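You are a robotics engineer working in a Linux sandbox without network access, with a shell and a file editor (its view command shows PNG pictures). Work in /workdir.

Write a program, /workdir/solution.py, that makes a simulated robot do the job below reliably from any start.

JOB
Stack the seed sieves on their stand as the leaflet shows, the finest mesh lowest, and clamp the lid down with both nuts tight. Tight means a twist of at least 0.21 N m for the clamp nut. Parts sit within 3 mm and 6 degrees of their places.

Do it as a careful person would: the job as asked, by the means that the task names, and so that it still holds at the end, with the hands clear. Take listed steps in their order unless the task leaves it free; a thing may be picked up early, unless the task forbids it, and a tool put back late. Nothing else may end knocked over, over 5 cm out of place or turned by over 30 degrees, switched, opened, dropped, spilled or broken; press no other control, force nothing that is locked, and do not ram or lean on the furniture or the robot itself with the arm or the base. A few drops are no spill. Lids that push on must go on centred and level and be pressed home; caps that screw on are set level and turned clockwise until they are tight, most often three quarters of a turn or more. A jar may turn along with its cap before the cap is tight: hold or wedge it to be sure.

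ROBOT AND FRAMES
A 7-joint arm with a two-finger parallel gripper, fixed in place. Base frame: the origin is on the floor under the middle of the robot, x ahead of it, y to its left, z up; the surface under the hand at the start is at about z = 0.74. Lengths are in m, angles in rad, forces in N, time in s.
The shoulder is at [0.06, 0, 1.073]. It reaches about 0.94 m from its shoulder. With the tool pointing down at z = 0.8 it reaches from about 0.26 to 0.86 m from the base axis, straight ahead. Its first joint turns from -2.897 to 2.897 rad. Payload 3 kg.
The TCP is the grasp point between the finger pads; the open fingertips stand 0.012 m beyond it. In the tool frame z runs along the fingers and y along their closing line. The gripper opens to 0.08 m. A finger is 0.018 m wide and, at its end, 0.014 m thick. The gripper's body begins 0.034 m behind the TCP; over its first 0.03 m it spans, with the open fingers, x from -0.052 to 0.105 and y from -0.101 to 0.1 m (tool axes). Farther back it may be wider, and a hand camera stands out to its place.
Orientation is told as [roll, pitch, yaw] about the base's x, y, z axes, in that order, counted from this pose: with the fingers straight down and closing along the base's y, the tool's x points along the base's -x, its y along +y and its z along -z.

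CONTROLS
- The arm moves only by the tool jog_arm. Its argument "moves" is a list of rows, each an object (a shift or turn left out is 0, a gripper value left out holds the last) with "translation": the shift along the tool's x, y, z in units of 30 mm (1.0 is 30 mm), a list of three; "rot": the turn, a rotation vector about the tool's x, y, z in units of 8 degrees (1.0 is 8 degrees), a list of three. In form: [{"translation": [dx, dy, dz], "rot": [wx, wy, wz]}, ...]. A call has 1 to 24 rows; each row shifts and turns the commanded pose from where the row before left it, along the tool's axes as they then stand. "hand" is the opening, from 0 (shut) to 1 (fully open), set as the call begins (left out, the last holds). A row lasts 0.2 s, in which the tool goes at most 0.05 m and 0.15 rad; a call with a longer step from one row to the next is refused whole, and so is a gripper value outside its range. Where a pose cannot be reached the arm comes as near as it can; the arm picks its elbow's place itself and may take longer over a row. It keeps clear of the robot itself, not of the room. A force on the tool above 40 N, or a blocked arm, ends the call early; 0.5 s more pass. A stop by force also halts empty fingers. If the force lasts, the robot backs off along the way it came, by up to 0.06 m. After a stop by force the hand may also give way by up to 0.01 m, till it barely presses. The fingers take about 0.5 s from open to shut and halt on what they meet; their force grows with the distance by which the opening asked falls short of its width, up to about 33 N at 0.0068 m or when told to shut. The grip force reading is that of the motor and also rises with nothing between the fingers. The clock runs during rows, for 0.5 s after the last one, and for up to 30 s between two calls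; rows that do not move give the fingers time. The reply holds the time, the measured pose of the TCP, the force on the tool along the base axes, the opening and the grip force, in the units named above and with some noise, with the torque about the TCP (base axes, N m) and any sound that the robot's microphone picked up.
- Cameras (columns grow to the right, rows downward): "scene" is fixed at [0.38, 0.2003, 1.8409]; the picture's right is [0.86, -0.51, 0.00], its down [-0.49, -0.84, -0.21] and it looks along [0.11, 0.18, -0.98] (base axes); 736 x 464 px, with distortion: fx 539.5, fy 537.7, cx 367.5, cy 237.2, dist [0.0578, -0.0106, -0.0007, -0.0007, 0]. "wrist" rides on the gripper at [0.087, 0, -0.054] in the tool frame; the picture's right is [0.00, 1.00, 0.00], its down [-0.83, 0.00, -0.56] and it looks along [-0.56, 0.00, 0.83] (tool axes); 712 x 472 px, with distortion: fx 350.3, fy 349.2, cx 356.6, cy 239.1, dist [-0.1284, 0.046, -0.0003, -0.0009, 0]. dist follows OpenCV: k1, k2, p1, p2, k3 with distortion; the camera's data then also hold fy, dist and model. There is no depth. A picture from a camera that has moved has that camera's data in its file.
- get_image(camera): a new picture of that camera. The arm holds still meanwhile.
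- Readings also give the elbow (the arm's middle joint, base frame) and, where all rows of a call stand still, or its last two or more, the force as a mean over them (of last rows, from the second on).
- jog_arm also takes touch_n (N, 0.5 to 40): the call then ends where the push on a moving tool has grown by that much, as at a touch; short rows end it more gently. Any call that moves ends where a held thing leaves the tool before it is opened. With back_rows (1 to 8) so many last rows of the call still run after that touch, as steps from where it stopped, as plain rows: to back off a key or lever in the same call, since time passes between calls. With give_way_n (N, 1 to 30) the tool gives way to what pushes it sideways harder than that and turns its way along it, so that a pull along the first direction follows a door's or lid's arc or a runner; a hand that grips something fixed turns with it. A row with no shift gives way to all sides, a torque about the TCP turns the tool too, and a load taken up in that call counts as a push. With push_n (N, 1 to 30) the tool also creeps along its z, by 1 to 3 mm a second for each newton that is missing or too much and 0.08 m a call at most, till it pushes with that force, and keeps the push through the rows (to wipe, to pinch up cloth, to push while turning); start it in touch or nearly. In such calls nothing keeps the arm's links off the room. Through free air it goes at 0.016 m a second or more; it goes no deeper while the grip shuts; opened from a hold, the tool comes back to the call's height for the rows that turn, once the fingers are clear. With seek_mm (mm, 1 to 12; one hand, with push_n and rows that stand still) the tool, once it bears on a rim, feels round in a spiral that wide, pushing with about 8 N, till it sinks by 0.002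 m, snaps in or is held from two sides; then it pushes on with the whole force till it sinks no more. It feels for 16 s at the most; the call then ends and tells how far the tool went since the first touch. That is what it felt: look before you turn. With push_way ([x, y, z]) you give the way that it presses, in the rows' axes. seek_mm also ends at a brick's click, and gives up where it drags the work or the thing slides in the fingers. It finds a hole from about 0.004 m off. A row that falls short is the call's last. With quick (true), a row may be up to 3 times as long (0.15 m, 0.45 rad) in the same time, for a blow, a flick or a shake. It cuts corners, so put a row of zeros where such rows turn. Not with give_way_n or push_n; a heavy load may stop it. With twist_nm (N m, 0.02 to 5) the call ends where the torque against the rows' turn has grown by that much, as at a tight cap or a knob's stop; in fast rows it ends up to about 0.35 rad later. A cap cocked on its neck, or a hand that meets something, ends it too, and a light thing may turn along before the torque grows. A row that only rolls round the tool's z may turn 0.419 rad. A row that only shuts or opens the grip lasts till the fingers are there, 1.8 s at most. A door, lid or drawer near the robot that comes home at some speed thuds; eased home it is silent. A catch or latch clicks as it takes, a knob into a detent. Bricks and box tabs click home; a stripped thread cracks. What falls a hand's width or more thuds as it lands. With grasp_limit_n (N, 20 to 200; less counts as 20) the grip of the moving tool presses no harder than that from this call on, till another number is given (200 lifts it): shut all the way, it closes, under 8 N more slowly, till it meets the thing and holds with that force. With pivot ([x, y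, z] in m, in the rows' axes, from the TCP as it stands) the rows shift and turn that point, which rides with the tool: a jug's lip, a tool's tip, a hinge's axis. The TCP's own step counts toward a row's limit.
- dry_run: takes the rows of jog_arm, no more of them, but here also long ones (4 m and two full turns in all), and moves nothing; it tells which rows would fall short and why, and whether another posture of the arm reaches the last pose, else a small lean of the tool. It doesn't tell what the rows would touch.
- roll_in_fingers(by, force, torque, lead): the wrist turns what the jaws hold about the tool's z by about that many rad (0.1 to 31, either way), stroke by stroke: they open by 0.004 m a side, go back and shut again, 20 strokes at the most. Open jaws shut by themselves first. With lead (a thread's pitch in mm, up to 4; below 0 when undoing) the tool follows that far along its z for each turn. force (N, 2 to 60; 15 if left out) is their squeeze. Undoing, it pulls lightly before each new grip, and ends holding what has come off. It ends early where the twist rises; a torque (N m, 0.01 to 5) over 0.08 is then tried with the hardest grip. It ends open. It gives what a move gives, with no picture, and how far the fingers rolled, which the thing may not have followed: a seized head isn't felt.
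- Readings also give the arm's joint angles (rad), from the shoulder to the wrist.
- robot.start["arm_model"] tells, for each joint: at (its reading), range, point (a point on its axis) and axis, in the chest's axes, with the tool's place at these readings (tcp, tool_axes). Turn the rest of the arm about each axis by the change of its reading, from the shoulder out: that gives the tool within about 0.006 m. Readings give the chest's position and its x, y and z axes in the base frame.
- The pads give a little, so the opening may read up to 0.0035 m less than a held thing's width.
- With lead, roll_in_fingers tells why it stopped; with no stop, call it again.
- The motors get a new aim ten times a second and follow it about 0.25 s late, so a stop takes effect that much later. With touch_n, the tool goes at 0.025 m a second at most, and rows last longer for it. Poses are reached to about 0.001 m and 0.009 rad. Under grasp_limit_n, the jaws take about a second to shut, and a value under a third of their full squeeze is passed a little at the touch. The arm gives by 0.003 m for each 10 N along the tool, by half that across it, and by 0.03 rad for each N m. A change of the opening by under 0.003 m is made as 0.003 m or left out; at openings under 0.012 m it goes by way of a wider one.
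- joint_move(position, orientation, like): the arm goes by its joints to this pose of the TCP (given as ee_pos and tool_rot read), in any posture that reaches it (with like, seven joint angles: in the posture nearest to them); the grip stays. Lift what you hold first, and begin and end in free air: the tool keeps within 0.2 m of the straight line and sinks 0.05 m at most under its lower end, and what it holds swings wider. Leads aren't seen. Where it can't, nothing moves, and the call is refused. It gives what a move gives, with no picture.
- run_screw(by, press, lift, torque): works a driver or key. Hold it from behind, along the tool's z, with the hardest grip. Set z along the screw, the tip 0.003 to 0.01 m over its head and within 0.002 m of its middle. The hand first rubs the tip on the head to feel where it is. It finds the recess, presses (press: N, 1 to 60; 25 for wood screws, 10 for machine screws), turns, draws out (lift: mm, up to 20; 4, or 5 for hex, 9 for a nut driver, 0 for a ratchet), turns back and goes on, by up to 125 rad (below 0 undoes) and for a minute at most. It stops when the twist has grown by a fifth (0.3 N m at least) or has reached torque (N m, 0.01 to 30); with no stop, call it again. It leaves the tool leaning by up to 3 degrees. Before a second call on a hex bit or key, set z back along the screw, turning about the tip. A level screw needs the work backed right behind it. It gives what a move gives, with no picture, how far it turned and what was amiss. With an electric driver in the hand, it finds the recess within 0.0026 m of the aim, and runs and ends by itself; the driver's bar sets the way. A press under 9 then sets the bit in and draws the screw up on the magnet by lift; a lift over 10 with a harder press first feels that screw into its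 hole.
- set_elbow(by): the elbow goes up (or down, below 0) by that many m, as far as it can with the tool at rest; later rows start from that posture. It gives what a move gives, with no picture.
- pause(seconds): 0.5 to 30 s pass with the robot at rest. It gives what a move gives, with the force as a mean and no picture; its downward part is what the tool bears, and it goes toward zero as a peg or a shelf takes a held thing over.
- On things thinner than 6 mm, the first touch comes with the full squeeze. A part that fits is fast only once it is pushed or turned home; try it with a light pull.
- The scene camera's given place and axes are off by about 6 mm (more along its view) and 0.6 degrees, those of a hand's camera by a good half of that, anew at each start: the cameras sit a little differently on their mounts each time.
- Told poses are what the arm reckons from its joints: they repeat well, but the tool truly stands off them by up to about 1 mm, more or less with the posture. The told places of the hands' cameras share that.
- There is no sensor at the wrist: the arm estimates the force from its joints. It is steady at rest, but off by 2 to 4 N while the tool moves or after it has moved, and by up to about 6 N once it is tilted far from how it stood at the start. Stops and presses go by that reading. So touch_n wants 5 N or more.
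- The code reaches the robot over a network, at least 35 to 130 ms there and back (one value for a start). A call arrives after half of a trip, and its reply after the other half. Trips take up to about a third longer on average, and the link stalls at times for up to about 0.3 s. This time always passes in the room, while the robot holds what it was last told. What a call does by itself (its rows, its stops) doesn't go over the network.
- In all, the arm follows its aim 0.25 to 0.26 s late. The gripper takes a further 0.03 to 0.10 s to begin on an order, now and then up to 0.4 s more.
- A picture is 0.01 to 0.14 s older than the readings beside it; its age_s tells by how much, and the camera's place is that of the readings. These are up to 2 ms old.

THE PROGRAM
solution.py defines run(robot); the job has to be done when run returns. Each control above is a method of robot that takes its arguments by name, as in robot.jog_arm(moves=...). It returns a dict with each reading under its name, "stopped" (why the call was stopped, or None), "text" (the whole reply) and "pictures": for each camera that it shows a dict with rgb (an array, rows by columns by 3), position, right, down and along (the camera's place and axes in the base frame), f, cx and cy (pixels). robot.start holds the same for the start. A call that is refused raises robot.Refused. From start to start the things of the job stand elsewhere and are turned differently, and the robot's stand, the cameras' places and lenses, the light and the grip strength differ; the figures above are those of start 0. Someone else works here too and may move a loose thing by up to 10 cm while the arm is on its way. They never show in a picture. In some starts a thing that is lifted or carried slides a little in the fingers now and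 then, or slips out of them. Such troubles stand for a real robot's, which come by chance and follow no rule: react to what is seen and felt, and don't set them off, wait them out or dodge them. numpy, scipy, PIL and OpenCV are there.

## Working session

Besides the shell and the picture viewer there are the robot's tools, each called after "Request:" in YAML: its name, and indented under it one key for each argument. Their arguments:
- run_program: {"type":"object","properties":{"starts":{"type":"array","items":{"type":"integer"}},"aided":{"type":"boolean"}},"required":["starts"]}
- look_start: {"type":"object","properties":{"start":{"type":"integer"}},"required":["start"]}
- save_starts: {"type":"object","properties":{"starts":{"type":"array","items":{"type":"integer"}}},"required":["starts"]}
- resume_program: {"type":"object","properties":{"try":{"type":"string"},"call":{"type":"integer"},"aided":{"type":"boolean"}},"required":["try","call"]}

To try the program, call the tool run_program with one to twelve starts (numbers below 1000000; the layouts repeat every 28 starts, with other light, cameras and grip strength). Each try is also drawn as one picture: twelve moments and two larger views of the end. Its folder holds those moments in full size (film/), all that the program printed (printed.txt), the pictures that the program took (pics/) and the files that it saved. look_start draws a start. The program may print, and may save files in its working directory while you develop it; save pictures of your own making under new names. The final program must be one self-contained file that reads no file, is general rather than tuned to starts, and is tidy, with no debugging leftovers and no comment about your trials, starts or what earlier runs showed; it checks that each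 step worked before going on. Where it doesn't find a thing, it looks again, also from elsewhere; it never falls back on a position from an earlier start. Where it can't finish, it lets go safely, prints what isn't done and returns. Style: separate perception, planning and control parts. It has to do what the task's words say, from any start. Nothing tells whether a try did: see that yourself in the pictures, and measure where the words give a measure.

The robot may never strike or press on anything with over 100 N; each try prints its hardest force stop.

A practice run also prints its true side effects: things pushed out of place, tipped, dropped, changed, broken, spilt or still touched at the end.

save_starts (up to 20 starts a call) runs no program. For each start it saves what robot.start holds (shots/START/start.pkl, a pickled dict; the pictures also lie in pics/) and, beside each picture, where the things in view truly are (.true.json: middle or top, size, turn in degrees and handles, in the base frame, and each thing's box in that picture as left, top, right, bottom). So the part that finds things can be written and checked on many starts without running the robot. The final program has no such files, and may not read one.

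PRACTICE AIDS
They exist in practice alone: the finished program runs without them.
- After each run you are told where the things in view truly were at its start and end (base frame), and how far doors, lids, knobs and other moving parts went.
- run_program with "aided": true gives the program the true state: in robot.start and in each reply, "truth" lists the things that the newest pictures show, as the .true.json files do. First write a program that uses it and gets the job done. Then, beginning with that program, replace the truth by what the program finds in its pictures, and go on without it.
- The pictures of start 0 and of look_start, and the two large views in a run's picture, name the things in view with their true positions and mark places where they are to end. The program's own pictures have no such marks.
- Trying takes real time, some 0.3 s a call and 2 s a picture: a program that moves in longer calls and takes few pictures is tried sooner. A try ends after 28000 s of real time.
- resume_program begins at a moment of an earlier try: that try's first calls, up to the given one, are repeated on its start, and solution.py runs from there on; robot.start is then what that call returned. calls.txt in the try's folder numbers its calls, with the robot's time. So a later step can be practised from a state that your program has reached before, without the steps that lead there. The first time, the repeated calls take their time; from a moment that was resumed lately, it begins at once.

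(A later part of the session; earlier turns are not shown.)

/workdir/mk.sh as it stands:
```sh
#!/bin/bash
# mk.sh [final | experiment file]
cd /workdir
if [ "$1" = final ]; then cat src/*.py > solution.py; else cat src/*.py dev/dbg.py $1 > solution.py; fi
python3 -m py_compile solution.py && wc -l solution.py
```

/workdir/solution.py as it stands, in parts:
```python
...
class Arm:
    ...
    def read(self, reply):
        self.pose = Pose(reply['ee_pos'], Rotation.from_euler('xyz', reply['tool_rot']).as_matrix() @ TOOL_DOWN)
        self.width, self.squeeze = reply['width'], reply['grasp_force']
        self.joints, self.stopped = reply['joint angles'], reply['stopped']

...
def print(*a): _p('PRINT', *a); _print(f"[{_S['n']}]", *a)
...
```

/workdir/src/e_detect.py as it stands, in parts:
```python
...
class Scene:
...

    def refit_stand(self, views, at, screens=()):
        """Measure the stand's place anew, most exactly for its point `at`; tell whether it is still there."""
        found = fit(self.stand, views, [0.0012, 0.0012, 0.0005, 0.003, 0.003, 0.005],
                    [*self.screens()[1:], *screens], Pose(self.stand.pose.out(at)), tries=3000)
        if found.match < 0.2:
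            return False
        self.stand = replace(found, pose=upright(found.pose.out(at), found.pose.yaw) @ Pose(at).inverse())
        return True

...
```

```bash
cd /workdir && sed -i 's/def refit_stand(self, views, at, screens=()):/def refit_stand(self, views, at):/; s/\[\*self.screens()\[1:\], \*screens\], Pose/self.screens()[1:], Pose/' src/e_detect.py && ./mk.sh final && head -19 solution.py && python3 - <<'E'
import ast,re,collections
s=open('/workdir/solution.py').read(); t=ast.parse(s)
W=collections.Counter(re.findall(r'\w+',s))
for n in ast.walk(t):
    if isinstance(n,(ast.FunctionDef,ast.ClassDef)) and W[n.name]<2: print('unused',n.name)
    if isinstance(n,ast.Name) and isinstance(n.ctx,ast.Store) and W[n.id]<2: print('unused',n.id)
    if isinstance(n,ast.FunctionDef):
        st={x.id for x in ast.walk(n) if isinstance(x,ast.Name) and isinstance(x.ctx,ast.Store)}|{a.arg for a in n.args.args}; ld={x.id for x in ast.walk(n) if isinstance(x,ast.Name) and isinstance(x.ctx,ast.Load)}
        if st-ld-{'_','self'}: print(n.name,st-ld)
print([ (i+1,len(l)) for i,l in enumerate(s.split('\n')) if len(l)>125]); print(re.findall(r'\n{4,}',s)); print([l for l in s.split('\n') if '#' in l and not l.startswith('# ==')])
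E
sed -n '/def install/,/def straddle/p' solution.py
```

```text
1687 solution.py
"""Stack the seed sieves on their stand, finest mesh lowest, and clamp the lid down.

Lengths are in metres, angles in radians, forces in newtons.  The file has five parts:
geometry, the shapes of the things, perception, planning and control.
"""
from contextlib import suppress
from copy import copy
from dataclasses import dataclass, replace
from functools import cached_property
from itertools import combinations, product

import cv2
import numpy as np
from scipy.optimize import least_squares
from scipy.spatial.transform import Rotation

# ======================================================================================
# Geometry
# ======================================================================================
unused __matmul__
edges {'eye'}
hides {'eye', 'self'}
unused __str__
[(406, 126), (681, 126), (921, 132), (926, 140), (1155, 129), (1203, 134)]
[]
['# Geometry', '# Shapes of the things', "    colour: tuple = None   # in a picture that is balanced on the table's wood", '    grip: float = 0.0      # width of the place by which it is held', '    patch: tuple = None    # radius and height of a ring on which a round thing shows its colour', '    match: float = 0.0     # how well its edges agree with the pictures, up to 1', "# In the leaflet's order: the pan, then the meshes from the finest to the coarsest.", '# Perception', '        self.refuted = []   # parts that a closer look did not show where they were thought to be', '# Planning', "# From the wrist's middle: x points along the forearm to the elbow, z along the wrist's axis.", "    point: tuple      # where the TCP goes, in the part's frame", '    opening: float    # of the fingers, before taking it and after letting go',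 '    pitches: tuple    # possible turns of the tool about its closing line', '    rolls: tuple      # possible turns about its x, which the part follows as the fingers shut', "    facing: float     # the tool's best turn at the stand, from the stand's x", '    entry: float      # how far above its place the part begins to enter', '    shorts: tuple = (0,)   # by how much a pitched tool may stop short of the point', "# Shifts along the tool's x and y to try when a part does not enter its place.", '# Control', '    # Places to look from: bearing from the stand, distance from the shoulder, roll.', '        self.held = None    # the part in the fingers, with its pose in the tool frame', '        self.grasps = []    # the tool poses with which the present part has been tried', '        self.attempt = 0    # at the present step', '    # ---- looking ----', '    # ---- taking a part ----', '        if hold.p[2] - kind.height > FINGERTIP - 0.003:   # so flat a part needs the fingertips right on the ground', '    # ---- putting a part on the stand ----', '    # ---- tightening ----', '    # ---- the whole job ----']
    def install(self, step):
        """Put the held part in its place and let go of it."""
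        arm, scene, how = self.arm, self.scene, HANDLING[step.kind]
        yaw = choose_placing(step, self.held, scene)
        if yaw is None:
            self.park()
            raise Trouble(f'{step} had to be set down for a straighter grip')

        def over(height):
            return tool_at_place(step.place(scene.stand), self.held, yaw).shifted(UP * height)

        def seated():
            """How high the part stays when the fingertips come to rest before it does."""
            return max(0, FINGERTIP - self.held.pose.p[2]) if step.kind is WASHER else 0

        def home():
            return arm.holds(step.kind) and arm.pose.p[2] < over(seated() + 0.003).p[2]

        views = []
        for pause in range(2):
            arm.travel(pauses(step.kind, over(0), scene.stand)[pause], self.room())
            views.append(self.check_hold())
            if step.kind is BAR and len(views) > 1:
                break
            if not scene.refit_stand(views, (step.x, 0, step.z + how.entry)):
                raise Trouble('the stand is no longer where it was')
        for offset in SEARCH_PATTERN @ unit(over(0).R.T[:2] * (1, 1, 0)):
            arm.move(over(how.entry + 0.003).shifted(offset), step=0.004)
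            arm.feel(over(seated() - 0.004).shifted(offset))
            if not home():
                self.check_hold()
            if home():
                break
        else:
            raise Trouble(f'{step} does not go home')
        self.let_go(step.kind)
        if not scene.shows_in_place(step, [arm.look()], self.tolerance(step)):
            raise Trouble(f'{step} does not sit in its place')

    def inspect(self, step):
        """Look at the step's place from two sides; tell whether its part sits there.

        A sieve or lid that lies askew on the stack counts as loose, so that it is lifted and put on again.
        """
        scene, views = self.scene, []
        for turned in (-0.6, 0.6):
            over = scene.stand.pose @ upright([step.x, 0, STUD_TOP + 0.045], np.pi / 2 + turned)
            self.arm.travel(over @ Pose(R=TOOL_DOWN), self.room())
            views.append(self.arm.look())
        if not scene.refit_stand(views, (step.x, 0, step.z)):
            raise Trouble('the stand is no longer where it was')
        if scene.shows_in_place(step, views, self.tolerance(step)):
            return True
        place = step.place(scene.stand)
        askew = Body(step.kind, place)
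        if step.kind in NESTING and scene.track_part(askew, views) and askew.middle[2] > place.p[2]:
            scene.loose.append(askew)
        return False

    def tolerance(self, step):
        """Nesting parts have play; on the first attempts they are kept well inside what the job allows."""
        return 0.002 if step.kind in NESTING and self.attempt < 3 else ALLOWED_OFFSET

    def place(self, step):
        """One attempt at bringing a part to its place, from wherever it is now."""
        if self.attempt:
            self.back_off(step.kind)
            if self.held and self.attempt % 2 == 0:
                self.park()
            self.rescan()
        missing = len(self.scene.lying(step.kind)) < self.loose_kinds().count(step.kind)
        if self.held or not (self.grasps and missing and self.inspect(step)):
            if not self.held:
                self.fetch(step.kind)
            self.install(step)
        self.scene.mount(step.kind, step.x, step.z)
        self.grasps, self.scene.refuted, self.last_seen = [], [], None

    # ---- tightening ----

    def straddle(self, step, z):
```

```bash
cd /workdir && wc -l solution.py && awk 'length>120{print FILENAME":"FNR": "length}' src/*.py && cat mk.sh && grep -n "shorts" src/*.py | head
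```

```text
1687 solution.py
src/c_view.py:5: 125
src/c_view.py:32: 123
src/c_view.py:36: 126
src/e_detect.py:72: 126
src/e_detect.py:241: 122
src/e_detect.py:265: 123
src/f_plan.py:31: 132
src/f_plan.py:36: 140
src/f_plan.py:131: 122
src/f_plan.py:172: 121
src/f_plan.py:195: 121
src/f_plan.py:263: 122
src/f_plan.py:265: 129
src/f_plan.py:313: 134
#!/bin/bash
# mk.sh [final | experiment file]
cd /workdir
if [ "$1" = final ]; then cat src/*.py > solution.py; else cat src/*.py dev/dbg.py $1 > solution.py; fi
python3 -m py_compile solution.py && wc -l solution.py
src/f_plan.py:27:    shorts: tuple = (0,)   # by how much a pitched tool may stop short of the point
src/f_plan.py:31:        return replace(self, pitches=(0.3, 0.45, 0.6, 0.7, 0.8, 0.9, 1.0), rolls=(0, 0.15, -0.15, 0.3, -0.3), shorts=(0.004, 0.007))
src/f_plan.py:168:    for spin, pitch, roll, short, raised in product(spins, how.pitches, how.rolls, how.shorts, (0, 0.003, 0.006)):
```

```bash
cd /workdir && cat src/f_plan.py
```

```text
# ======================================================================================
# Planning
# ======================================================================================

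UPPER_ARM, FOREARM, FOREARM_KINK = 0.3266, 0.3928, 0.2117
KNUCKLE_BACK, WRIST_ASIDE = 0.207, 0.088
ROLL_MIDDLE, ROLL_RANGE = 0.785, 2.72
FINGERTIP = 0.0128
NARROW = 0.012
APPROACH, FIRST_LOOK = 0.045, 0.095
HAND = Kind('hand', (Prism(-0.16, -0.034, half=(0.033, 0.110)),
                     Prism(-0.11, -0.034, half=(0.080, 0.020), at=(0.027, 0)),
                     Prism(-0.30, -0.10, 0.050)))
# From the wrist's middle: x points along the forearm to the elbow, z along the wrist's axis.
FOREARM_SHAPE = Kind('forearm', (Prism(-0.056, 0.130, 0.052), Prism(-0.056, 0.120, half=(0.19, 0.05), at=(0.19, 0))))


@dataclass(frozen=True)
class Handling:
    """How a kind of part is taken and put in its place."""
    point: tuple      # where the TCP goes, in the part's frame
    opening: float    # of the fingers, before taking it and after letting go
    pitches: tuple    # possible turns of the tool about its closing line
    rolls: tuple      # possible turns about its x, which the part follows as the fingers shut
    facing: float     # the tool's best turn at the stand, from the stand's x
    entry: float      # how far above its place the part begins to enter
    shorts: tuple = (0,)   # by how much a pitched tool may stop short of the point

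    def stretched(self):
        """The same for a part at the very end of the arm's reach."""
        return replace(self, pitches=(0.3, 0.45, 0.6, 0.7, 0.8, 0.9, 1.0), rolls=(0, 0.15, -0.15, 0.3, -0.3), shorts=(0.004, 0.007))


NUT_PITCHES = (0, 0.1, -0.1, 0.2, -0.2, -0.28, 0.3, 0.4, 0.5, 0.58, 0.66, 0.74)
HANDLING = {
    **dict.fromkeys(SIEVES, Handling((0, WALL_RADIUS, 0.024), 0.018, (0, 0.2, -0.2), (0, 0.08, 0.16, 0.24, 0.32, 0.4), np.pi + 0.1, 0.006)),
    LID: Handling((0, 0, 0.026), 0.040, (0, 0.15, -0.15, 0.3, 0.45), (0,), np.pi / 2 + 0.9, 0.006),
    BAR: Handling((0, 0, 0.010), 0.042, (0,), (0,), np.pi, STUD_TOP - SHOULDER_Z),
    WASHER: Handling((0, 0, 0.007), 0.036, NUT_PITCHES, (0,), np.pi / 2, STUD_TOP - SHOULDER_Z - BAR.height),
    NUT: Handling((0, 0, 0.015), 0.040, NUT_PITCHES, (0,), np.pi / 2, 0.007),
}


@dataclass(frozen=True)
class Step:
    """A part and its place on the stand."""
    kind: Kind
    x: float
    z: float

    def __str__(self):
        return f"the {'left ' * (self.x < 0)}{'right ' * (self.x > 0)}{self.kind.name}"

    def place(self, stand):
        return stand.pose @ Pose([self.x, 0, self.z])


NESTING = (*SIEVES, LID)
STEPS = (*(Step(kind, 0, BASE_TOP + i * STACK_PITCH) for i, kind in enumerate(NESTING)),
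         Step(BAR, 0, SHOULDER_Z),
         *(Step(kind, x, STUD_TOP - HANDLING[kind].entry) for kind in (WASHER, NUT) for x in (-POST_X, POST_X)))
NUT_SEAT = SHOULDER_Z + BAR.height + WASHER.height
THREAD_PITCH, NUT_FLAT, LEAST_PAD_FRICTION = 0.00125, 0.0107, 0.2
TIGHT, ALLOWED_OFFSET = 0.21, 0.003
# Shifts along the tool's x and y to try when a part does not enter its place.
SEARCH_PATTERN = 0.0013 * np.array([(0, 0), (1, 0), (-1, 0), (0, 1), (0, -1), (2, 0), (-2, 0),
                                    (1, 1), (-1, -1), (1, -1), (-1, 1), (0, 2), (0, -2)])


def stance(pose):
    """A tool pose as the arm sees it: bearing, distance, height, roll, and lean about the outward and left axes."""
    angle, lean = bearing(pose.p), swing(-UP, pose.R[:, 2])
    roll = wrap(Pose(R=turn(-lean) @ pose.R @ TOOL_DOWN).yaw - angle, ROLL_MIDDLE)
    return np.array([angle, distance_out(pose.p), pose.p[2], roll, *(lean @ turn(UP * angle))[:2]])


def tool_pose(angle, distance, height, roll=0.0, lean_x=0.0, lean_y=0.0):
    """The inverse of `stance`."""
    local = Pose([distance, 0, height], turn([lean_x, lean_y, 0]) @ turn(UP * roll) @ TOOL_DOWN)
    return upright([*SHOULDER[:2], 0], angle) @ local


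def lean_of(tool):
    return np.pi - tool.tilt


def posture(model, tool, joints):
    """Joint angles near the given ones that reach the tool pose with the elbow right over the line to the wrist."""
    def miss(angles):
        pose = Pose(UP * SHOULDER[2])
        for axis, point, change in zip(model['axis'], model['point'], np.insert(angles, 2, 0) - model['at']):
            pose = pose @ Pose(point, turn(np.multiply(axis, change))) @ Pose(point).inverse()
        pose = pose @ Pose(model['tcp'], np.transpose(model['tool_axes']))
        return np.r_[pose.p - tool.p, 0.2 * turn_vector(pose.R @ tool.R.T)]

    return np.insert(least_squares(miss, np.delete(joints, 2)).x, 2, 0)


def forearm_pose(tool):
    """Where the forearm is, with the elbow up."""
    fingers_way = tool.R[:, 2]
    knuckle = tool.p - KNUCKLE_BACK * fingers_way
    left = heading(bearing(knuckle) + np.pi / 2)
    back = unit(SHOULDER - knuckle)
    for _ in range(3):
        axis = np.cross(fingers_way, back)
        axis = unit(axis * np.sign(axis @ left) + 0.1 * left)
        wrist = knuckle + WRIST_ASIDE * unit(np.cross(axis, fingers_way))
        span = length(SHOULDER - wrist)
        rise = np.arccos(np.clip((span ** 2 + FOREARM ** 2 - UPPER_ARM ** 2) / (2 * span * FOREARM), -1, 1))
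        back = turn(heading(bearing(wrist) + np.pi / 2) * (rise + FOREARM_KINK)) @ (SHOULDER - wrist) / span
    across = unit(np.cross(axis, back))
    return Pose(wrist, np.column_stack([back, across, np.cross(back, across)]))


def strain(tool):
    """0 for a pose that the arm reaches with ease, 1 at the end of its reach or of its roll."""
    forearm = forearm_pose(tool)
    span = length(forearm.p - SHOULDER)
    bent_back = -tool.R[:, 2] @ np.cross(forearm.R[:, 0], forearm.R[:, 2])
    return max(0, (span - 0.700) / 0.0175, (0.26 - span) / 0.04, (bent_back - 0.2) / 0.25,
               (abs(stance(tool)[3] - ROLL_MIDDLE) - ROLL_RANGE) / 0.2 + 1)


class Room:
    """The free space over the table, for the hand with this opening and with what it holds."""

    def __init__(self, scene, opening, held=None, but=None):
        self.scene, self.held, self.fingers = scene, held, fingers(opening)
        self.tall = np.vstack([np.zeros((1, 3))] + [body.surface for body in scene.screens()])
        self.low = np.vstack([np.zeros((1, 3))] + [body.surface for body in scene.trays + scene.loose if body is not but])
        self.low = self.low[self.low[:, 2] > TABLE_Z + TRAY_FLOOR + 0.001]

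    def tall_gap(self, tool):
        """How far the arm and its load stay from the stand and the leaflet."""
        bodies = [Body(HAND, tool), Body(self.fingers, tool), Body(FOREARM_SHAPE, forearm_pose(tool))]
        return min(body.gap(self.tall) for body in bodies + self.load(tool))

    def low_gaps(self, body):
        """How far a part of the hand stays from the ground, and how far from what lies on it."""
        surface = body.surface
        surface = surface[surface[:, 2] < surface[:, 2].min() + TRAY_FLOOR]
        height = (surface - self.scene.on_ground(surface))[:, 2].min()
        return height, height if height > 0.08 else body.gap(self.low)

    def load(self, tool):
        return [Body(self.held.kind, tool @ self.held.pose)] if self.held else []

    def gap(self, tool):
        bodies = [Body(HAND, tool), Body(self.fingers, tool), *self.load(tool)]
        return min(self.tall_gap(tool), *(2 * min(self.low_gaps(body)) for body in bodies))


def shortfall(gap, wanted):
    """A cost that is 0 for the wanted gap and 1 at a touch, and grows fast beyond."""
    return max(0, 1 - gap / wanted) ** 3


def choose_grasp(body, how, scene, avoid):
    """The best tool pose to take a part with, and the part's pose in the shut hand; None if there is none.

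    Poses like those in `avoid` have failed before and count as worse.
    """
    kind = body.kind
    room, shut = Room(scene, how.opening, but=body), fingers(kind.grip)
    spins = np.arange(0, 2 * np.pi, np.pi / 18) + bearing(body.pose.p) - body.pose.yaw if kind.patch else (0, np.pi)
    resting, options = body.pose.at_height(max(body.pose.p[2], scene.on_ground(body.pose.p)[0, 2])), []
    for spin, pitch, roll, short, raised in product(spins, how.pitches, how.rolls, how.shorts, (0, 0.003, 0.006)):
        hold = upright(UP * raised, spin) @ Pose(how.point, turn([0, pitch, 0]) @ TOOL_DOWN).shifted((short, 0, 0))
        tool = resting @ hold @ Pose(R=turn([roll, 0, 0]))
        twist = wrap(Pose(R=tool.R @ TOOL_DOWN).yaw - bearing(tool.p), ROLL_MIDDLE) - (how.facing - np.pi / 2)
        cost = 0.5 * lean_of(tool) + abs(pitch) * (0.3 + 20 * kind.radius) + 0.03 * abs(twist) + 40 * raised + 20 * short
        cost += sum(0.1 for other in avoid if length(turn_vector(other.R.T @ tool.R)) < 0.3)
        options.append((cost, tool, hold))
    best_cost, best = np.inf, None
    for cost, tool, hold in sorted(options, key=lambda option: option[0]):
        if cost >= best_cost:
            break
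        before = tool.shifted(body.axis * APPROACH)
        if strain(tool) > 1 or strain(before) > 1 or strain(before.shifted(UP * FIRST_LOOK)) > 1:
            continue
        tall = min(room.tall_gap(tool), room.tall_gap(before))
        low = min(room.low_gaps(Body(HAND, tool)))
        if tall < 0.002 or low < 0 or Body(HAND, tool).gap(body.surface) < 0.002:
            continue
        tips = np.min([room.low_gaps(Body(pair, tool)) for pair in (room.fingers, shut)], 0)
        cost += 0.3 * strain(tool) ** 2 + 2 * shortfall(tall, 0.035) + shortfall(low, 0.012)
        cost += sum(0.6 * shortfall(gap, 0.004) for gap in tips)
        if tips.min() > -0.001 and cost < best_cost:
            best_cost, best = cost, (tool, hold.inverse())
    return best


def choose_drag(body, scene):
    """A tool pose with the shut fingertips on a part, and a shift that draws it into the open; None if there is none."""
    room = Room(scene, 0, but=body)
    things = np.vstack([room.tall, room.low])

    def freedom(shift):
        return sum(Body(body.kind, body.pose.shifted(share * shift)).gap(points, 0.1) * weight
                   for share in (0.3, 0.6, 1) for points, weight in ((things, 3), (room.tall, 1)))

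    shift = max((0.05 * heading(angle) for angle in np.arange(0, 2 * np.pi, np.pi / 8)), key=freedom)
    top = body.pose.out(UP * (SIEVE_FLOOR if body.kind in SIEVES else body.kind.height))
    for lean, yaw in product((0, 0.2, 0.4, 0.6), np.arange(0, 2 * np.pi, np.pi / 12)):
        axes = turn(lean * np.cross(UP, unit(shift))) @ turn(UP * yaw) @ TOOL_DOWN
        lowest = np.r_[np.clip(-30 * axes[2, :2], -1, 1) * (0.008, 0.009), FINGERTIP]
        tool = Pose(top - axes @ lowest, axes)
        if all(strain(pose) < 0.9 and room.tall_gap(pose) > 0.006 for pose in (tool, tool.shifted(shift))):
            return tool, shift
    return None


def tool_at_place(place, held, yaw):
    """The tool pose that brings the held part to its place; `yaw` is the tool's turn from the place's x."""
    hold = held.pose.inverse()
    spin = yaw - (np.arctan2(hold.R[1, 1], hold.R[0, 1]) - np.pi / 2)
    if not held.kind.patch:
        spin = np.pi * round(spin / np.pi)
    return place @ upright((0, 0, 0), spin) @ hold


def pauses(kind, tool, stand):
    """The tool poses from which to look on the way to this one at a place: one aside of it, and one right above."""
    away = stand.pose.R[:, 1]
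    aside = {BAR: 0.05 * UP - 0.045 * away, LID: 0.03 * UP, **dict.fromkeys(SIEVES, -0.09 * away)}
    above = tool.shifted(UP * (HANDLING[kind].entry + 0.012))
    return above.shifted(aside.get(kind, 0.02 * UP - 0.05 * tool.R[:, 0] * (1, 1, 0))), above


def choose_placing(step, held, scene):
    """The best turn of the tool for putting the held part in its place, or None."""
    how = HANDLING[held.kind]
    room, options = Room(scene, how.opening), []
    for change in np.arange(-np.pi, np.pi, np.pi / 24) if held.kind.patch else (0, -np.pi):
        tool = tool_at_place(step.place(scene.stand), held, how.facing + change)
        aside, above = pauses(held.kind, tool, scene.stand)
        gap = min(body.gap(room.tall) for body in (Body(HAND, tool), Body(FOREARM_SHAPE, forearm_pose(tool))))
        effort = max(strain(pose) for pose in (tool, aside, above.shifted(UP * 0.04)))
        if gap > 0.004 and effort < 0.8 and lean_of(tool) < 0.55 and room.tall_gap(aside) > 0.002:
            options.append((0.3 * abs(change) + effort + 2 * shortfall(gap, 0.02), how.facing + change))
    return min(options)[1] if options else None


def choose_parking(held, taken, scene):
    """A tool pose, leaning like the one the held part was taken with, that sets it down on a free spot of a tray."""
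    room, options = Room(scene, HANDLING[held.kind].opening, held), []
    floor = list(product(np.arange(-0.12, 0.121, 0.015), np.arange(-0.075, 0.076, 0.015), [TRAY_FLOOR]))
    for place, turned in product(np.vstack([tray.pose.out(floor) for tray in scene.trays]), (0, -1.2, 1.2)):
        tool = upright((0, 0, 0), turned + bearing(place) - bearing(taken.p)) @ taken
        part = Body(held.kind, tool @ held.pose)
        tool = tool.shifted(place - (*part.middle[:2], part.surface[:, 2].min()))
        gaps = [body.gap(room.low) for body in (*room.load(tool), Body(room.fingers, tool), Body(HAND, tool))]
        cost = sum(map(shortfall, (*gaps, room.tall_gap(tool)), (0.03, 0.02, 0.01, 0.05))) + 10 * (min(gaps) < 0.002)
        options.append((cost + strain(tool) + tool.apart(taken) + 2 * max(0, distance_out(place) - 0.72), tool))
    return min(options, key=lambda option: option[0])[1]


def close_outlooks(near, scene):
    """Tool poses from which the camera sees the table from close by, beginning at a place and working outward."""
    room = Room(scene, 0.08)
    unseen = grid_round(np.r_[near[:2], TABLE_Z + BASE_TOP + 0.002], 0.36, 0.03)
    unseen = unseen[(abs(distance_out(unseen) - 0.62) < 0.3) & ~np.array([scene.stand.covers(point) for point in unseen])]
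    unseen = unseen[np.argsort(length(unseen[:, :2] - near[:2]))]
    stances = product(bearing(near) + np.arange(-0.6, 0.61, 0.15), (0.4, 0.5, 0.6, 0.7, 0.78), (0.89, 0.98), (-1.5, 0, 1.5, 3.0))
    tools = [tool for tool in (tool_pose(*each) for each in stances) if strain(tool) < 0.8 and room.gap(tool) > 0.03]
    sights = []
    for tool in tools:
        eye = tool @ TOLD_MOUNT
        local = eye.into(unseen)
        right, down = (local[:, :2] / local[:, 2:].clip(1e-3, None)).T
        hidden = np.any([body.hides(eye.p, unseen) for body in scene.screens()], 0)
        sights.append((abs(right) < 0.7) & (abs(down - 0.2) < 0.4) & (length(local) < 0.33) & ~hidden)
    sights = np.array(sights).reshape(len(tools), -1)
    while sights.any():
        sights = sights[:, sights.any(0)]
        best = np.argmax(sights @ (1 / (5 + np.arange(sights.shape[1]))))
        yield tools[best]
        sights = sights[:, ~sights[best]]


def stance_steps(start, end, step):
    """Tool poses from one stance to another, about `step` apart."""
    change = end - start
    shift = length([change[0] * max(start[1], end[1]), *change[1:3]])
    turning = max(abs(change[0] + change[3]), abs(change[3])) + length(change[4:])
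    count = int(np.ceil(max(shift, 0.33 * turning) / step - 1e-6))
    return [tool_pose(*(start + change * (i + 1) / count)) for i in range(count)]


def choose_route(start, goal, room):
    """A short, free way between two tool poses: legs of (stance, stance, least gap); None if there is none."""
    if room.tall_gap(goal) < -0.002:
        return None
    first, last = stance(start), stance(goal)
    least = min(0.010, room.gap(start) - 0.002, room.gap(goal) - 0.002)
    most = max(1, strain(start), strain(goal))
    top = max(first[2], last[2])
    checked = {}

    def check(a, b):
        key = (*a, *b)
        if key not in checked:
            gaps = []
            for pose in stance_steps(a, b, 0.02):
                gaps.append(room.gap(pose) if strain(pose) <= most else -1)
                if gaps[-1] < least:
                    break
            checked[key] = min(gaps), sum(shortfall(gap, 0.04) + 0.06 * (min(gaps) < NARROW) for gap in gaps)
        return checked[key]

    routes = [[first, last]]
    for height, distance in product([top] + [z for z in (0.86, 0.93, 1.0, 1.06, 1.12) if z > top + 0.01], (1, 0.75, 0.5, 0.42, 0.35)):
        above = [np.r_[end[:2], height, end[3:]] for end in (first, last)]
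        inward = [np.r_[end[0], distance, height, end[3], 0, 0] if end[1] > distance else end for end in above]
        routes.append([first, above[0], *inward, above[1], last])
        routes.append([first, *inward, last])
    routes = [[(a, b) for a, b in zip(route, route[1:]) if length(a - b) > 1e-5] for route in routes]
    costs = [sum(0.05 + 0.02 * len(stance_steps(*leg, 0.02)) for leg in legs) for legs in routes]
    best_cost, best = np.inf, None
    for i in np.argsort(costs):
        cost, legs = costs[i], []
        for a, b in routes[i]:
            if cost >= best_cost:
                break
            gap, closeness = check(a, b)
            cost += closeness if gap >= least else np.inf
            legs.append((a, b, gap))
        if cost < best_cost:
            best_cost, best = cost, legs
    return best
```

```bash
cd /workdir && cat src/g_control.py
```

```text
# ======================================================================================
# Control
# ======================================================================================

class Trouble(Exception):
    """A step did not go as planned; a fresh look and another attempt may mend it."""


class Arm:
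    """Moves the tool to poses in the base frame and keeps the latest readings."""

    SQUEEZE = 30

    def __init__(self, robot):
        self.robot, self.camera = robot, Camera()
        self.read(robot.start)
        self.aim = self.pose

    def read(self, reply):
        self.pose = Pose(reply['ee_pos'], Rotation.from_euler('xyz', reply['tool_rot']).as_matrix() @ TOOL_DOWN)
        self.width, self.squeeze = reply['width'], reply['grasp_force']
        self.joints, self.stopped = reply['joint angles'], reply['stopped']

    def look(self, held=None):
        view = View(self.robot.get_image(camera='wrist')['pictures']['wrist'], self.camera, self.width)
        if held:
            view.hand.append(Body(held.kind, view.tool @ held.pose))
        return view

    def holds(self, kind):
        return abs(self.width - kind.grip) < 0.0025

    def follow(self, poses, **options):
        """Jog through the poses, a row for each; tell whether the last one was reached."""
        for first in range(0, len(poses), 24):
            path = [self.aim, *poses[first:first + 24]]
            steps = [a.inverse() @ b for a, b in zip(path, path[1:])]
            rows = [{'translation': (step.p / 0.03).tolist(), 'rot': (np.degrees(turn_vector(step.R)) / 8).tolist()}
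                    for step in steps]
            self.read(self.robot.jog_arm(moves=rows, **options))
            self.aim = path[-1]
            if self.stopped or self.pose.apart(self.aim) > 0.008:
                self.stopped = self.stopped or 'the pose is out of reach'
                self.aim = self.aim_after_stop(path)
                return False
        return True

    def aim_after_stop(self, path):
        """After a stop the commanded pose is the measured one, or lies on the path as far along as the tool got."""
        passed = [a.towards(b, share) for a, b in zip(path, path[1:]) for share in np.linspace(0, 1, 21)]
        nearest = min(passed, key=self.pose.apart)
        return self.pose if 'measured' in self.stopped or self.pose.apart(nearest) > 0.005 else nearest

    def move(self, goal, step=0.015, **options):
        """Go straight to a nearby pose; tell whether it was reached."""
        count = 1 + int(max(length(goal.p - self.aim.p) / step, length(turn_vector(goal.R.T @ self.aim.R)) / 0.08))
        return self.follow([self.aim.towards(goal, (i + 1) / count) for i in range(count)], **options)

    def feel(self, goal):
        """Creep to a pose till something is touched; tell whether something was."""
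        return not self.move(goal, step=0.002, touch_n=6)

    def lower(self, goal, creep=0.006 * UP):
        """Go down to a pose, creeping over the last part of the way, or till something is touched."""
        if self.move(goal.shifted(creep), touch_n=7):
            self.feel(goal)

    def rise(self, by):
        return self.move(self.aim.shifted(UP * by), step=0.008)

    def travel(self, goal, room):
        """Go to a pose by a free way; slowly and feeling for touches where the way is narrow."""
        if abs(self.joints[2]) > 0.6:
            self.unwind()
        legs = choose_route(self.aim, goal, room)
        if legs is None:
            raise Trouble('there is no free way for the arm')
        for start, end, gap in legs:
            options = {'touch_n': 12} if gap < NARROW else {}
            if not self.follow(stance_steps(start, end, 0.02 if room.held or gap < 0.025 else 0.04), **options):
                raise Trouble(f'the arm was stopped on its way ({self.stopped})')
            if abs(self.joints[2]) > 0.08 and room.gap(self.aim) > 0.02:
                self.settle()

    def grip(self, opening):
        self.follow([self.aim] * 4, hand=min(opening / 0.08, 1.0), grasp_limit_n=self.SQUEEZE)

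    def screw(self, by):
        """Run the nut between the fingers down; gives how far it has sunk and whether it has begun to bind."""
        reply = self.robot.roll_in_fingers(by=by, force=20, torque=TIGHT, lead=1000 * THREAD_PITCH)
        self.read(reply)
        self.aim = self.pose
        return reply['fingers rolled'] * THREAD_PITCH / (2 * np.pi), bool(self.stopped)

    def wrench(self):
        """Turn the nut on till it stands still and the fingers ride up from its flats; gives the twist that it bore.

        The wrist's own torque reading is too rough for this.  Prising the fingers apart takes their squeeze
        times the width of a flat, and their friction times the width of the nut.
        """
        opening, twist = self.width, 0.0
        self.grip(0)
        narrowest, squeeze = self.width, self.squeeze
        for _ in range(16):
            self.follow([self.aim @ Pose(R=turn([0, 0, angle])) for angle in (0.05, 0.1)])
            if self.width < narrowest + 0.0002:
                narrowest, squeeze = min(narrowest, self.width), self.squeeze
            elif self.width > narrowest + 0.001:
                twist = squeeze * (NUT_FLAT + LEAST_PAD_FRICTION * NUT.grip)
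                break
        self.grip(opening)
        return twist

    def settle(self):
        """With the tool where it is, bring the elbow back up and make the robot's commanded pose equal the aim."""
        like = posture(self.robot.start['arm_model'], self.aim, self.joints)
        if abs(like - self.joints).max() < 1.0:
            with suppress(self.robot.Refused):
                self.swing_to(self.aim, like)

    def unwind(self):
        """High over everything, bring an elbow that has swung far out back up."""
        self.move(self.aim.at_height(1.15))
        goal = tool_pose(bearing(self.aim.p), 0.45, 1.2)
        self.swing_to(goal, posture(self.robot.start['arm_model'], goal, self.robot.start['arm_model']['at']))

    def swing_to(self, goal, like):
        orientation = Rotation.from_matrix(goal.R @ TOOL_DOWN).as_euler('xyz')
        self.read(self.robot.joint_move(position=goal.p.tolist(), orientation=orientation.tolist(), like=like.tolist()))
        self.aim = self.pose if self.stopped else goal


class Job:
    """The job's steps, each of them checked, and what to do when one fails."""

    ATTEMPTS = 8
    LOOK_HEIGHT = 1.06
    # Places to look from: bearing from the stand, distance from the shoulder, roll.
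    OUTLOOKS = ((-0.2, 0.64, -1.2), (0, 0.44, 0), (0.2, 0.64, 1.5))

    def __init__(self, robot):
        self.arm, self.scene = Arm(robot), Scene()
        self.ahead = bearing(self.arm.pose.p)
        self.troubles = (Trouble, robot.Refused)
        left, right = STEPS[-2:]
        self.to_do = [(self.place, step) for step in STEPS[:-1]]
        self.to_do += [(self.tighten, left), (self.place, right), (self.tighten, right), (self.tighten, left)]
        self.nut_heights, self.snug = {left: left.z, right: right.z}, set()
        self.held = None    # the part in the fingers, with its pose in the tool frame
        self.grasps = []    # the tool poses with which the present part has been tried
        self.last_seen = None
        self.attempt = 0    # at the present step

    def loose_kinds(self):
        return [step.kind for action, step in self.to_do if action == self.place]

    # ---- looking ----

    def room(self, but=None):
        return Room(self.scene, self.arm.width, self.held, but)

    def look_from(self, angle, distance, roll):
        self.arm.travel(tool_pose(angle, distance, self.LOOK_HEIGHT, roll), self.room())
        return self.arm.look(self.held)

    def look_round(self, outlooks):
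        ahead = bearing(self.scene.stand.pose.p)
        return [self.look_from(ahead + angle, distance, roll) for angle, distance, roll in outlooks]

    def survey(self, _):
        """One attempt at finding the stand, calibrating the camera, and finding everything else."""
        arm, scene = self.arm, self.scene
        views, scene.stand = [arm.look()], None
        arm.move(arm.aim.at_height(1.12), step=0.03, hand=1.0)
        for angle in (0, 0.3, -0.3, 0.8, -0.8, 1.4, -1.4):
            if angle:
                views.append(self.look_from(self.ahead + angle, 0.42 + 0.03 * self.attempt, 0))
            balance(arm.camera, views)
            if scene.find_stand(views[-1:]):
                break
        else:
            raise Trouble('the stand is nowhere to be seen')
        views = views[-1:] + self.look_round((*self.OUTLOOKS, (0, min(distance_out(scene.stand.pose.p), 0.64), 1.5)))
        balance(arm.camera, views)
        if not calibrate(arm.camera, views) or not scene.find_stand(views[1:]):
            raise Trouble('the stand cannot be made out')
        if not scene.find_surroundings(views[1:]):
            raise Trouble('the leaflet or a tray cannot be made out')
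        scene.find_parts(self.loose_kinds(), views[1:])

    def rescan(self):
        """Look over the table anew."""
        self.arm.travel(tool_pose(bearing(self.arm.aim.p), 0.5, self.LOOK_HEIGHT), self.room())
        if not self.held:
            self.arm.grip(0.08)
        views = self.look_round(self.OUTLOOKS)
        if not self.scene.find_stand(views):
            raise Trouble('the stand cannot be made out')
        self.scene.find_parts(self.loose_kinds()[bool(self.held):], views)

    def comb(self, kind):
        """Look for a part from close by, first where it was last seen and then farther and farther from there."""
        scene = self.scene
        near = scene.usual_place(kind) if self.last_seen is None else self.last_seen
        for tool in close_outlooks(near, scene):
            with suppress(Trouble):
                self.arm.travel(tool, self.room())
                search = kind, [self.arm.look()], tool.p, 0.3
                scene.loose += (scene.detect(*search) or scene.detect_fallen(*search))[:1]
            if scene.lying(kind) or self.arm.stopped:
                break
        if not scene.lying(kind):
            raise Trouble(f'no {kind.name} is to be seen')

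    # ---- taking a part ----

    def plan_grasp(self, part, failed):
        how = HANDLING[part.kind]
        grasp = choose_grasp(part, how, self.scene, failed) or choose_grasp(part, how.stretched(), self.scene, failed)
        if grasp is None:
            self.drag(part)
            raise Trouble(f'the {part.kind.name} lay where the fingers cannot get round it')
        self.grasps.append(grasp[0])
        return grasp

    def drag(self, part):
        """Draw a part that is hemmed in or stands on edge into the open, if the fingertips can reach it."""
        arm, plan = self.arm, choose_drag(part, self.scene)
        if plan:
            tool, shift = plan
            arm.grip(0)
            arm.travel(tool.shifted(UP * APPROACH), self.room(part))
            arm.lower(tool.shifted(UP * -0.008), creep=0.02 * UP)
            arm.rise(-0.0025)
            arm.move(arm.aim.shifted(shift), step=0.002, touch_n=15)
            arm.rise(0.04)

    def fetch(self, kind):
        """Take a part from the table."""
        arm, scene, how = self.arm, self.scene, HANDLING[kind]
        if not scene.lying(kind):
            self.comb(kind)
        part, views, failed = scene.lying(kind)[0], [], list(self.grasps)
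        self.last_seen = part.pose.p
        for height in (FIRST_LOOK, 0.005):
            tool, _ = self.plan_grasp(part, failed)
            arm.travel(tool.shifted(part.axis * APPROACH + UP * height), self.room(part))
            if not views:
                arm.grip(0.06)
            views.append(arm.look())
            if not scene.track_part(part, views):
                if scene.is_refuted(part, 0.025):
                    self.drag(part)
                scene.refuted.append(part)
                raise Trouble(f'the {kind.name} does not lie where it was seen')
        tool, hold = self.plan_grasp(part, failed)
        arm.grip(how.opening)
        arm.travel(tool.shifted(part.axis * APPROACH), self.room(part))
        arm.lower(tool, creep=0.006 * part.axis)
        if arm.pose.p[2] > tool.p[2] + 0.003:
            raise Trouble(f'the fingers met something above the {kind.name}')
        if hold.p[2] - kind.height > FINGERTIP - 0.003:   # so flat a part needs the fingertips right on the ground
            arm.feel(tool.shifted(UP * -0.005))
        arm.grip(0)
        if not arm.holds(kind):
            raise Trouble(f'the fingers did not shut on the {kind.name}')
        scene.loose.remove(part)
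        slack = (tool.p - arm.pose.p) @ arm.pose.R * (1, 0, 1)
        self.held = Body(kind, hold.shifted(slack))
        arm.rise(0.05)
        self.check_hold()

    def check_hold(self):
        """See how the part now lies in the fingers; gives the view."""
        arm, kind = self.arm, self.held.kind
        view = arm.look()
        if not arm.holds(kind):
            raise Trouble(f'the {kind.name} has left the fingers')
        self.held = in_hand(self.held, view, self.scene.screens())
        if self.held.match < Scene.GOOD_MATCH:
            raise Trouble(f'the {kind.name} does not lie in the fingers as it should')
        view.hand.append(Body(kind, view.tool @ self.held.pose))
        return view

    def park(self):
        """Set the held part down where it is easily taken again."""
        tool = choose_parking(self.held, self.grasps[-1], self.scene)
        self.last_seen = (tool @ self.held.pose).p
        self.arm.travel(tool.shifted(UP * 0.05), self.room())
        self.arm.lower(tool.shifted(UP * -0.004), creep=0.02 * UP)
        self.let_go(self.held.kind)

    def let_go(self, kind):
        self.arm.grip(max(self.arm.width + 0.006, HANDLING[kind].opening))
        self.held = None
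        self.arm.rise(0.04)

    def back_off(self, kind):
        """After a failed step, lift the hand clear, with the part only if it is properly held."""
        self.arm.follow([self.arm.aim] * 2)
        if self.held:
            self.last_seen = (self.arm.pose @ self.held.pose).p
        if self.held and self.arm.holds(kind):
            self.arm.rise(0.03)
        else:
            self.let_go(kind)

    # ---- putting a part on the stand ----

    def install(self, step):
        """Put the held part in its place and let go of it."""
        arm, scene, how = self.arm, self.scene, HANDLING[step.kind]
        yaw = choose_placing(step, self.held, scene)
        if yaw is None:
            self.park()
            raise Trouble(f'{step} had to be set down for a straighter grip')

        def over(height):
            return tool_at_place(step.place(scene.stand), self.held, yaw).shifted(UP * height)

        def seated():
            """How high the part stays when the fingertips come to rest before it does."""
            return max(0, FINGERTIP - self.held.pose.p[2]) if step.kind is WASHER else 0

        def home():
            return arm.holds(step.kind) and arm.pose.p[2] < over(seated() + 0.003).p[2]

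        views = []
        for pause in range(2):
            arm.travel(pauses(step.kind, over(0), scene.stand)[pause], self.room())
            views.append(self.check_hold())
            if step.kind is BAR and len(views) > 1:
                break
            if not scene.refit_stand(views, (step.x, 0, step.z + how.entry)):
                raise Trouble('the stand is no longer where it was')
        for offset in SEARCH_PATTERN @ unit(over(0).R.T[:2] * (1, 1, 0)):
            arm.move(over(how.entry + 0.003).shifted(offset), step=0.004)
            arm.feel(over(seated() - 0.004).shifted(offset))
            if not home():
                self.check_hold()
            if home():
                break
        else:
            raise Trouble(f'{step} does not go home')
        self.let_go(step.kind)
        if not scene.shows_in_place(step, [arm.look()], self.tolerance(step)):
            raise Trouble(f'{step} does not sit in its place')

    def inspect(self, step):
        """Look at the step's place from two sides; tell whether its part sits there.

        A sieve or lid that lies askew on the stack counts as loose, so that it is lifted and put on again.
        """
        scene, views = self.scene, []
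        for turned in (-0.6, 0.6):
            over = scene.stand.pose @ upright([step.x, 0, STUD_TOP + 0.045], np.pi / 2 + turned)
            self.arm.travel(over @ Pose(R=TOOL_DOWN), self.room())
            views.append(self.arm.look())
        if not scene.refit_stand(views, (step.x, 0, step.z)):
            raise Trouble('the stand is no longer where it was')
        if scene.shows_in_place(step, views, self.tolerance(step)):
            return True
        place = step.place(scene.stand)
        askew = Body(step.kind, place)
        if step.kind in NESTING and scene.track_part(askew, views) and askew.middle[2] > place.p[2]:
            scene.loose.append(askew)
        return False

    def tolerance(self, step):
        """Nesting parts have play; on the first attempts they are kept well inside what the job allows."""
        return 0.002 if step.kind in NESTING and self.attempt < 3 else ALLOWED_OFFSET

    def place(self, step):
        """One attempt at bringing a part to its place, from wherever it is now."""
        if self.attempt:
            self.back_off(step.kind)
            if self.held and self.attempt % 2 == 0:
                self.park()
            self.rescan()
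        missing = len(self.scene.lying(step.kind)) < self.loose_kinds().count(step.kind)
        if self.held or not (self.grasps and missing and self.inspect(step)):
            if not self.held:
                self.fetch(step.kind)
            self.install(step)
        self.scene.mount(step.kind, step.x, step.z)
        self.grasps, self.scene.refuted, self.last_seen = [], [], None

    # ---- tightening ----

    def straddle(self, step, z):
        """Bring the open fingers down round a nut that stands at this height on its stud."""
        arm, scene, how = self.arm, self.scene, HANDLING[NUT]
        hold = upright([step.x, 0, z], how.facing) @ Pose(how.point, TOOL_DOWN)
        arm.travel((scene.stand.pose @ hold).shifted(UP * 0.04), self.room())
        arm.grip(how.opening)
        if not scene.refit_stand([arm.look()], (step.x, 0, z)):
            raise Trouble('the stand is no longer where it was')
        tool = scene.stand.pose @ hold
        arm.lower(tool)
        if arm.pose.p[2] > tool.p[2] + 0.003:
            raise Trouble(f'the fingers met something above {step}')

    def tighten(self, step):
        """One attempt at running a nut down its stud till it is tight."""
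        arm = self.arm
        if self.attempt:
            self.back_off(NUT)
            self.rescan()
        for _ in range(8):
            self.straddle(step, max(self.nut_heights[step], NUT_SEAT + 0.001))
            if step in self.snug:
                twist = arm.wrench()
                self.snug.remove(step)
            else:
                twist, (sunk, binds) = 0.0, arm.screw(18)
                self.nut_heights[step] -= sunk
                if binds or self.nut_heights[step] < NUT_SEAT - 0.002:
                    self.snug.add(step)
            arm.rise(0.04)
            if twist >= TIGHT:
                break
        else:
            raise Trouble(f'{step} does not come tight')
        self.snug.add(step)
        if not self.scene.shows_in_place(replace(step, z=NUT_SEAT + 0.001), [arm.look()], ALLOWED_OFFSET):
            raise Trouble(f'{step} binds above its washer')
        print(f'{str(step).capitalize()} bears a twist of more than {twist:.2f} N m.')

    # ---- the whole job ----

    def persist(self, action, step):
        """Do a step, with fresh attempts if it fails."""
        for attempt in range(self.ATTEMPTS):
            self.attempt = attempt
            try:
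                return action(step)
            except self.troubles as trouble:
                print(f'Attempt {attempt + 1} to {action.__name__} {step}: {trouble}.')
        raise Trouble(f'all attempts to {action.__name__} {step} have failed')

    def retire(self):
        """Set down what is still held and take the hand clear."""
        with suppress(*self.troubles):
            if self.to_do:
                self.back_off(self.to_do[0][1].kind)
            if self.held:
                self.park()
            self.arm.travel(tool_pose(bearing(self.arm.aim.p), 0.4, 1.1), self.room())

    def run(self):
        try:
            self.persist(self.survey, 'the table')
            while self.to_do:
                self.persist(*self.to_do[0])
                self.to_do.pop(0)
            print('The sieves are stacked and the lid is clamped down with both nuts tight.')
        except self.troubles as trouble:
            undone = ', '.join(f'{action.__name__} {step}' for action, step in self.to_do)
            print(f'Stopping, as {trouble}.  Not done: {undone}.')
        self.retire()


def run(robot):
    Job(robot).run()
```

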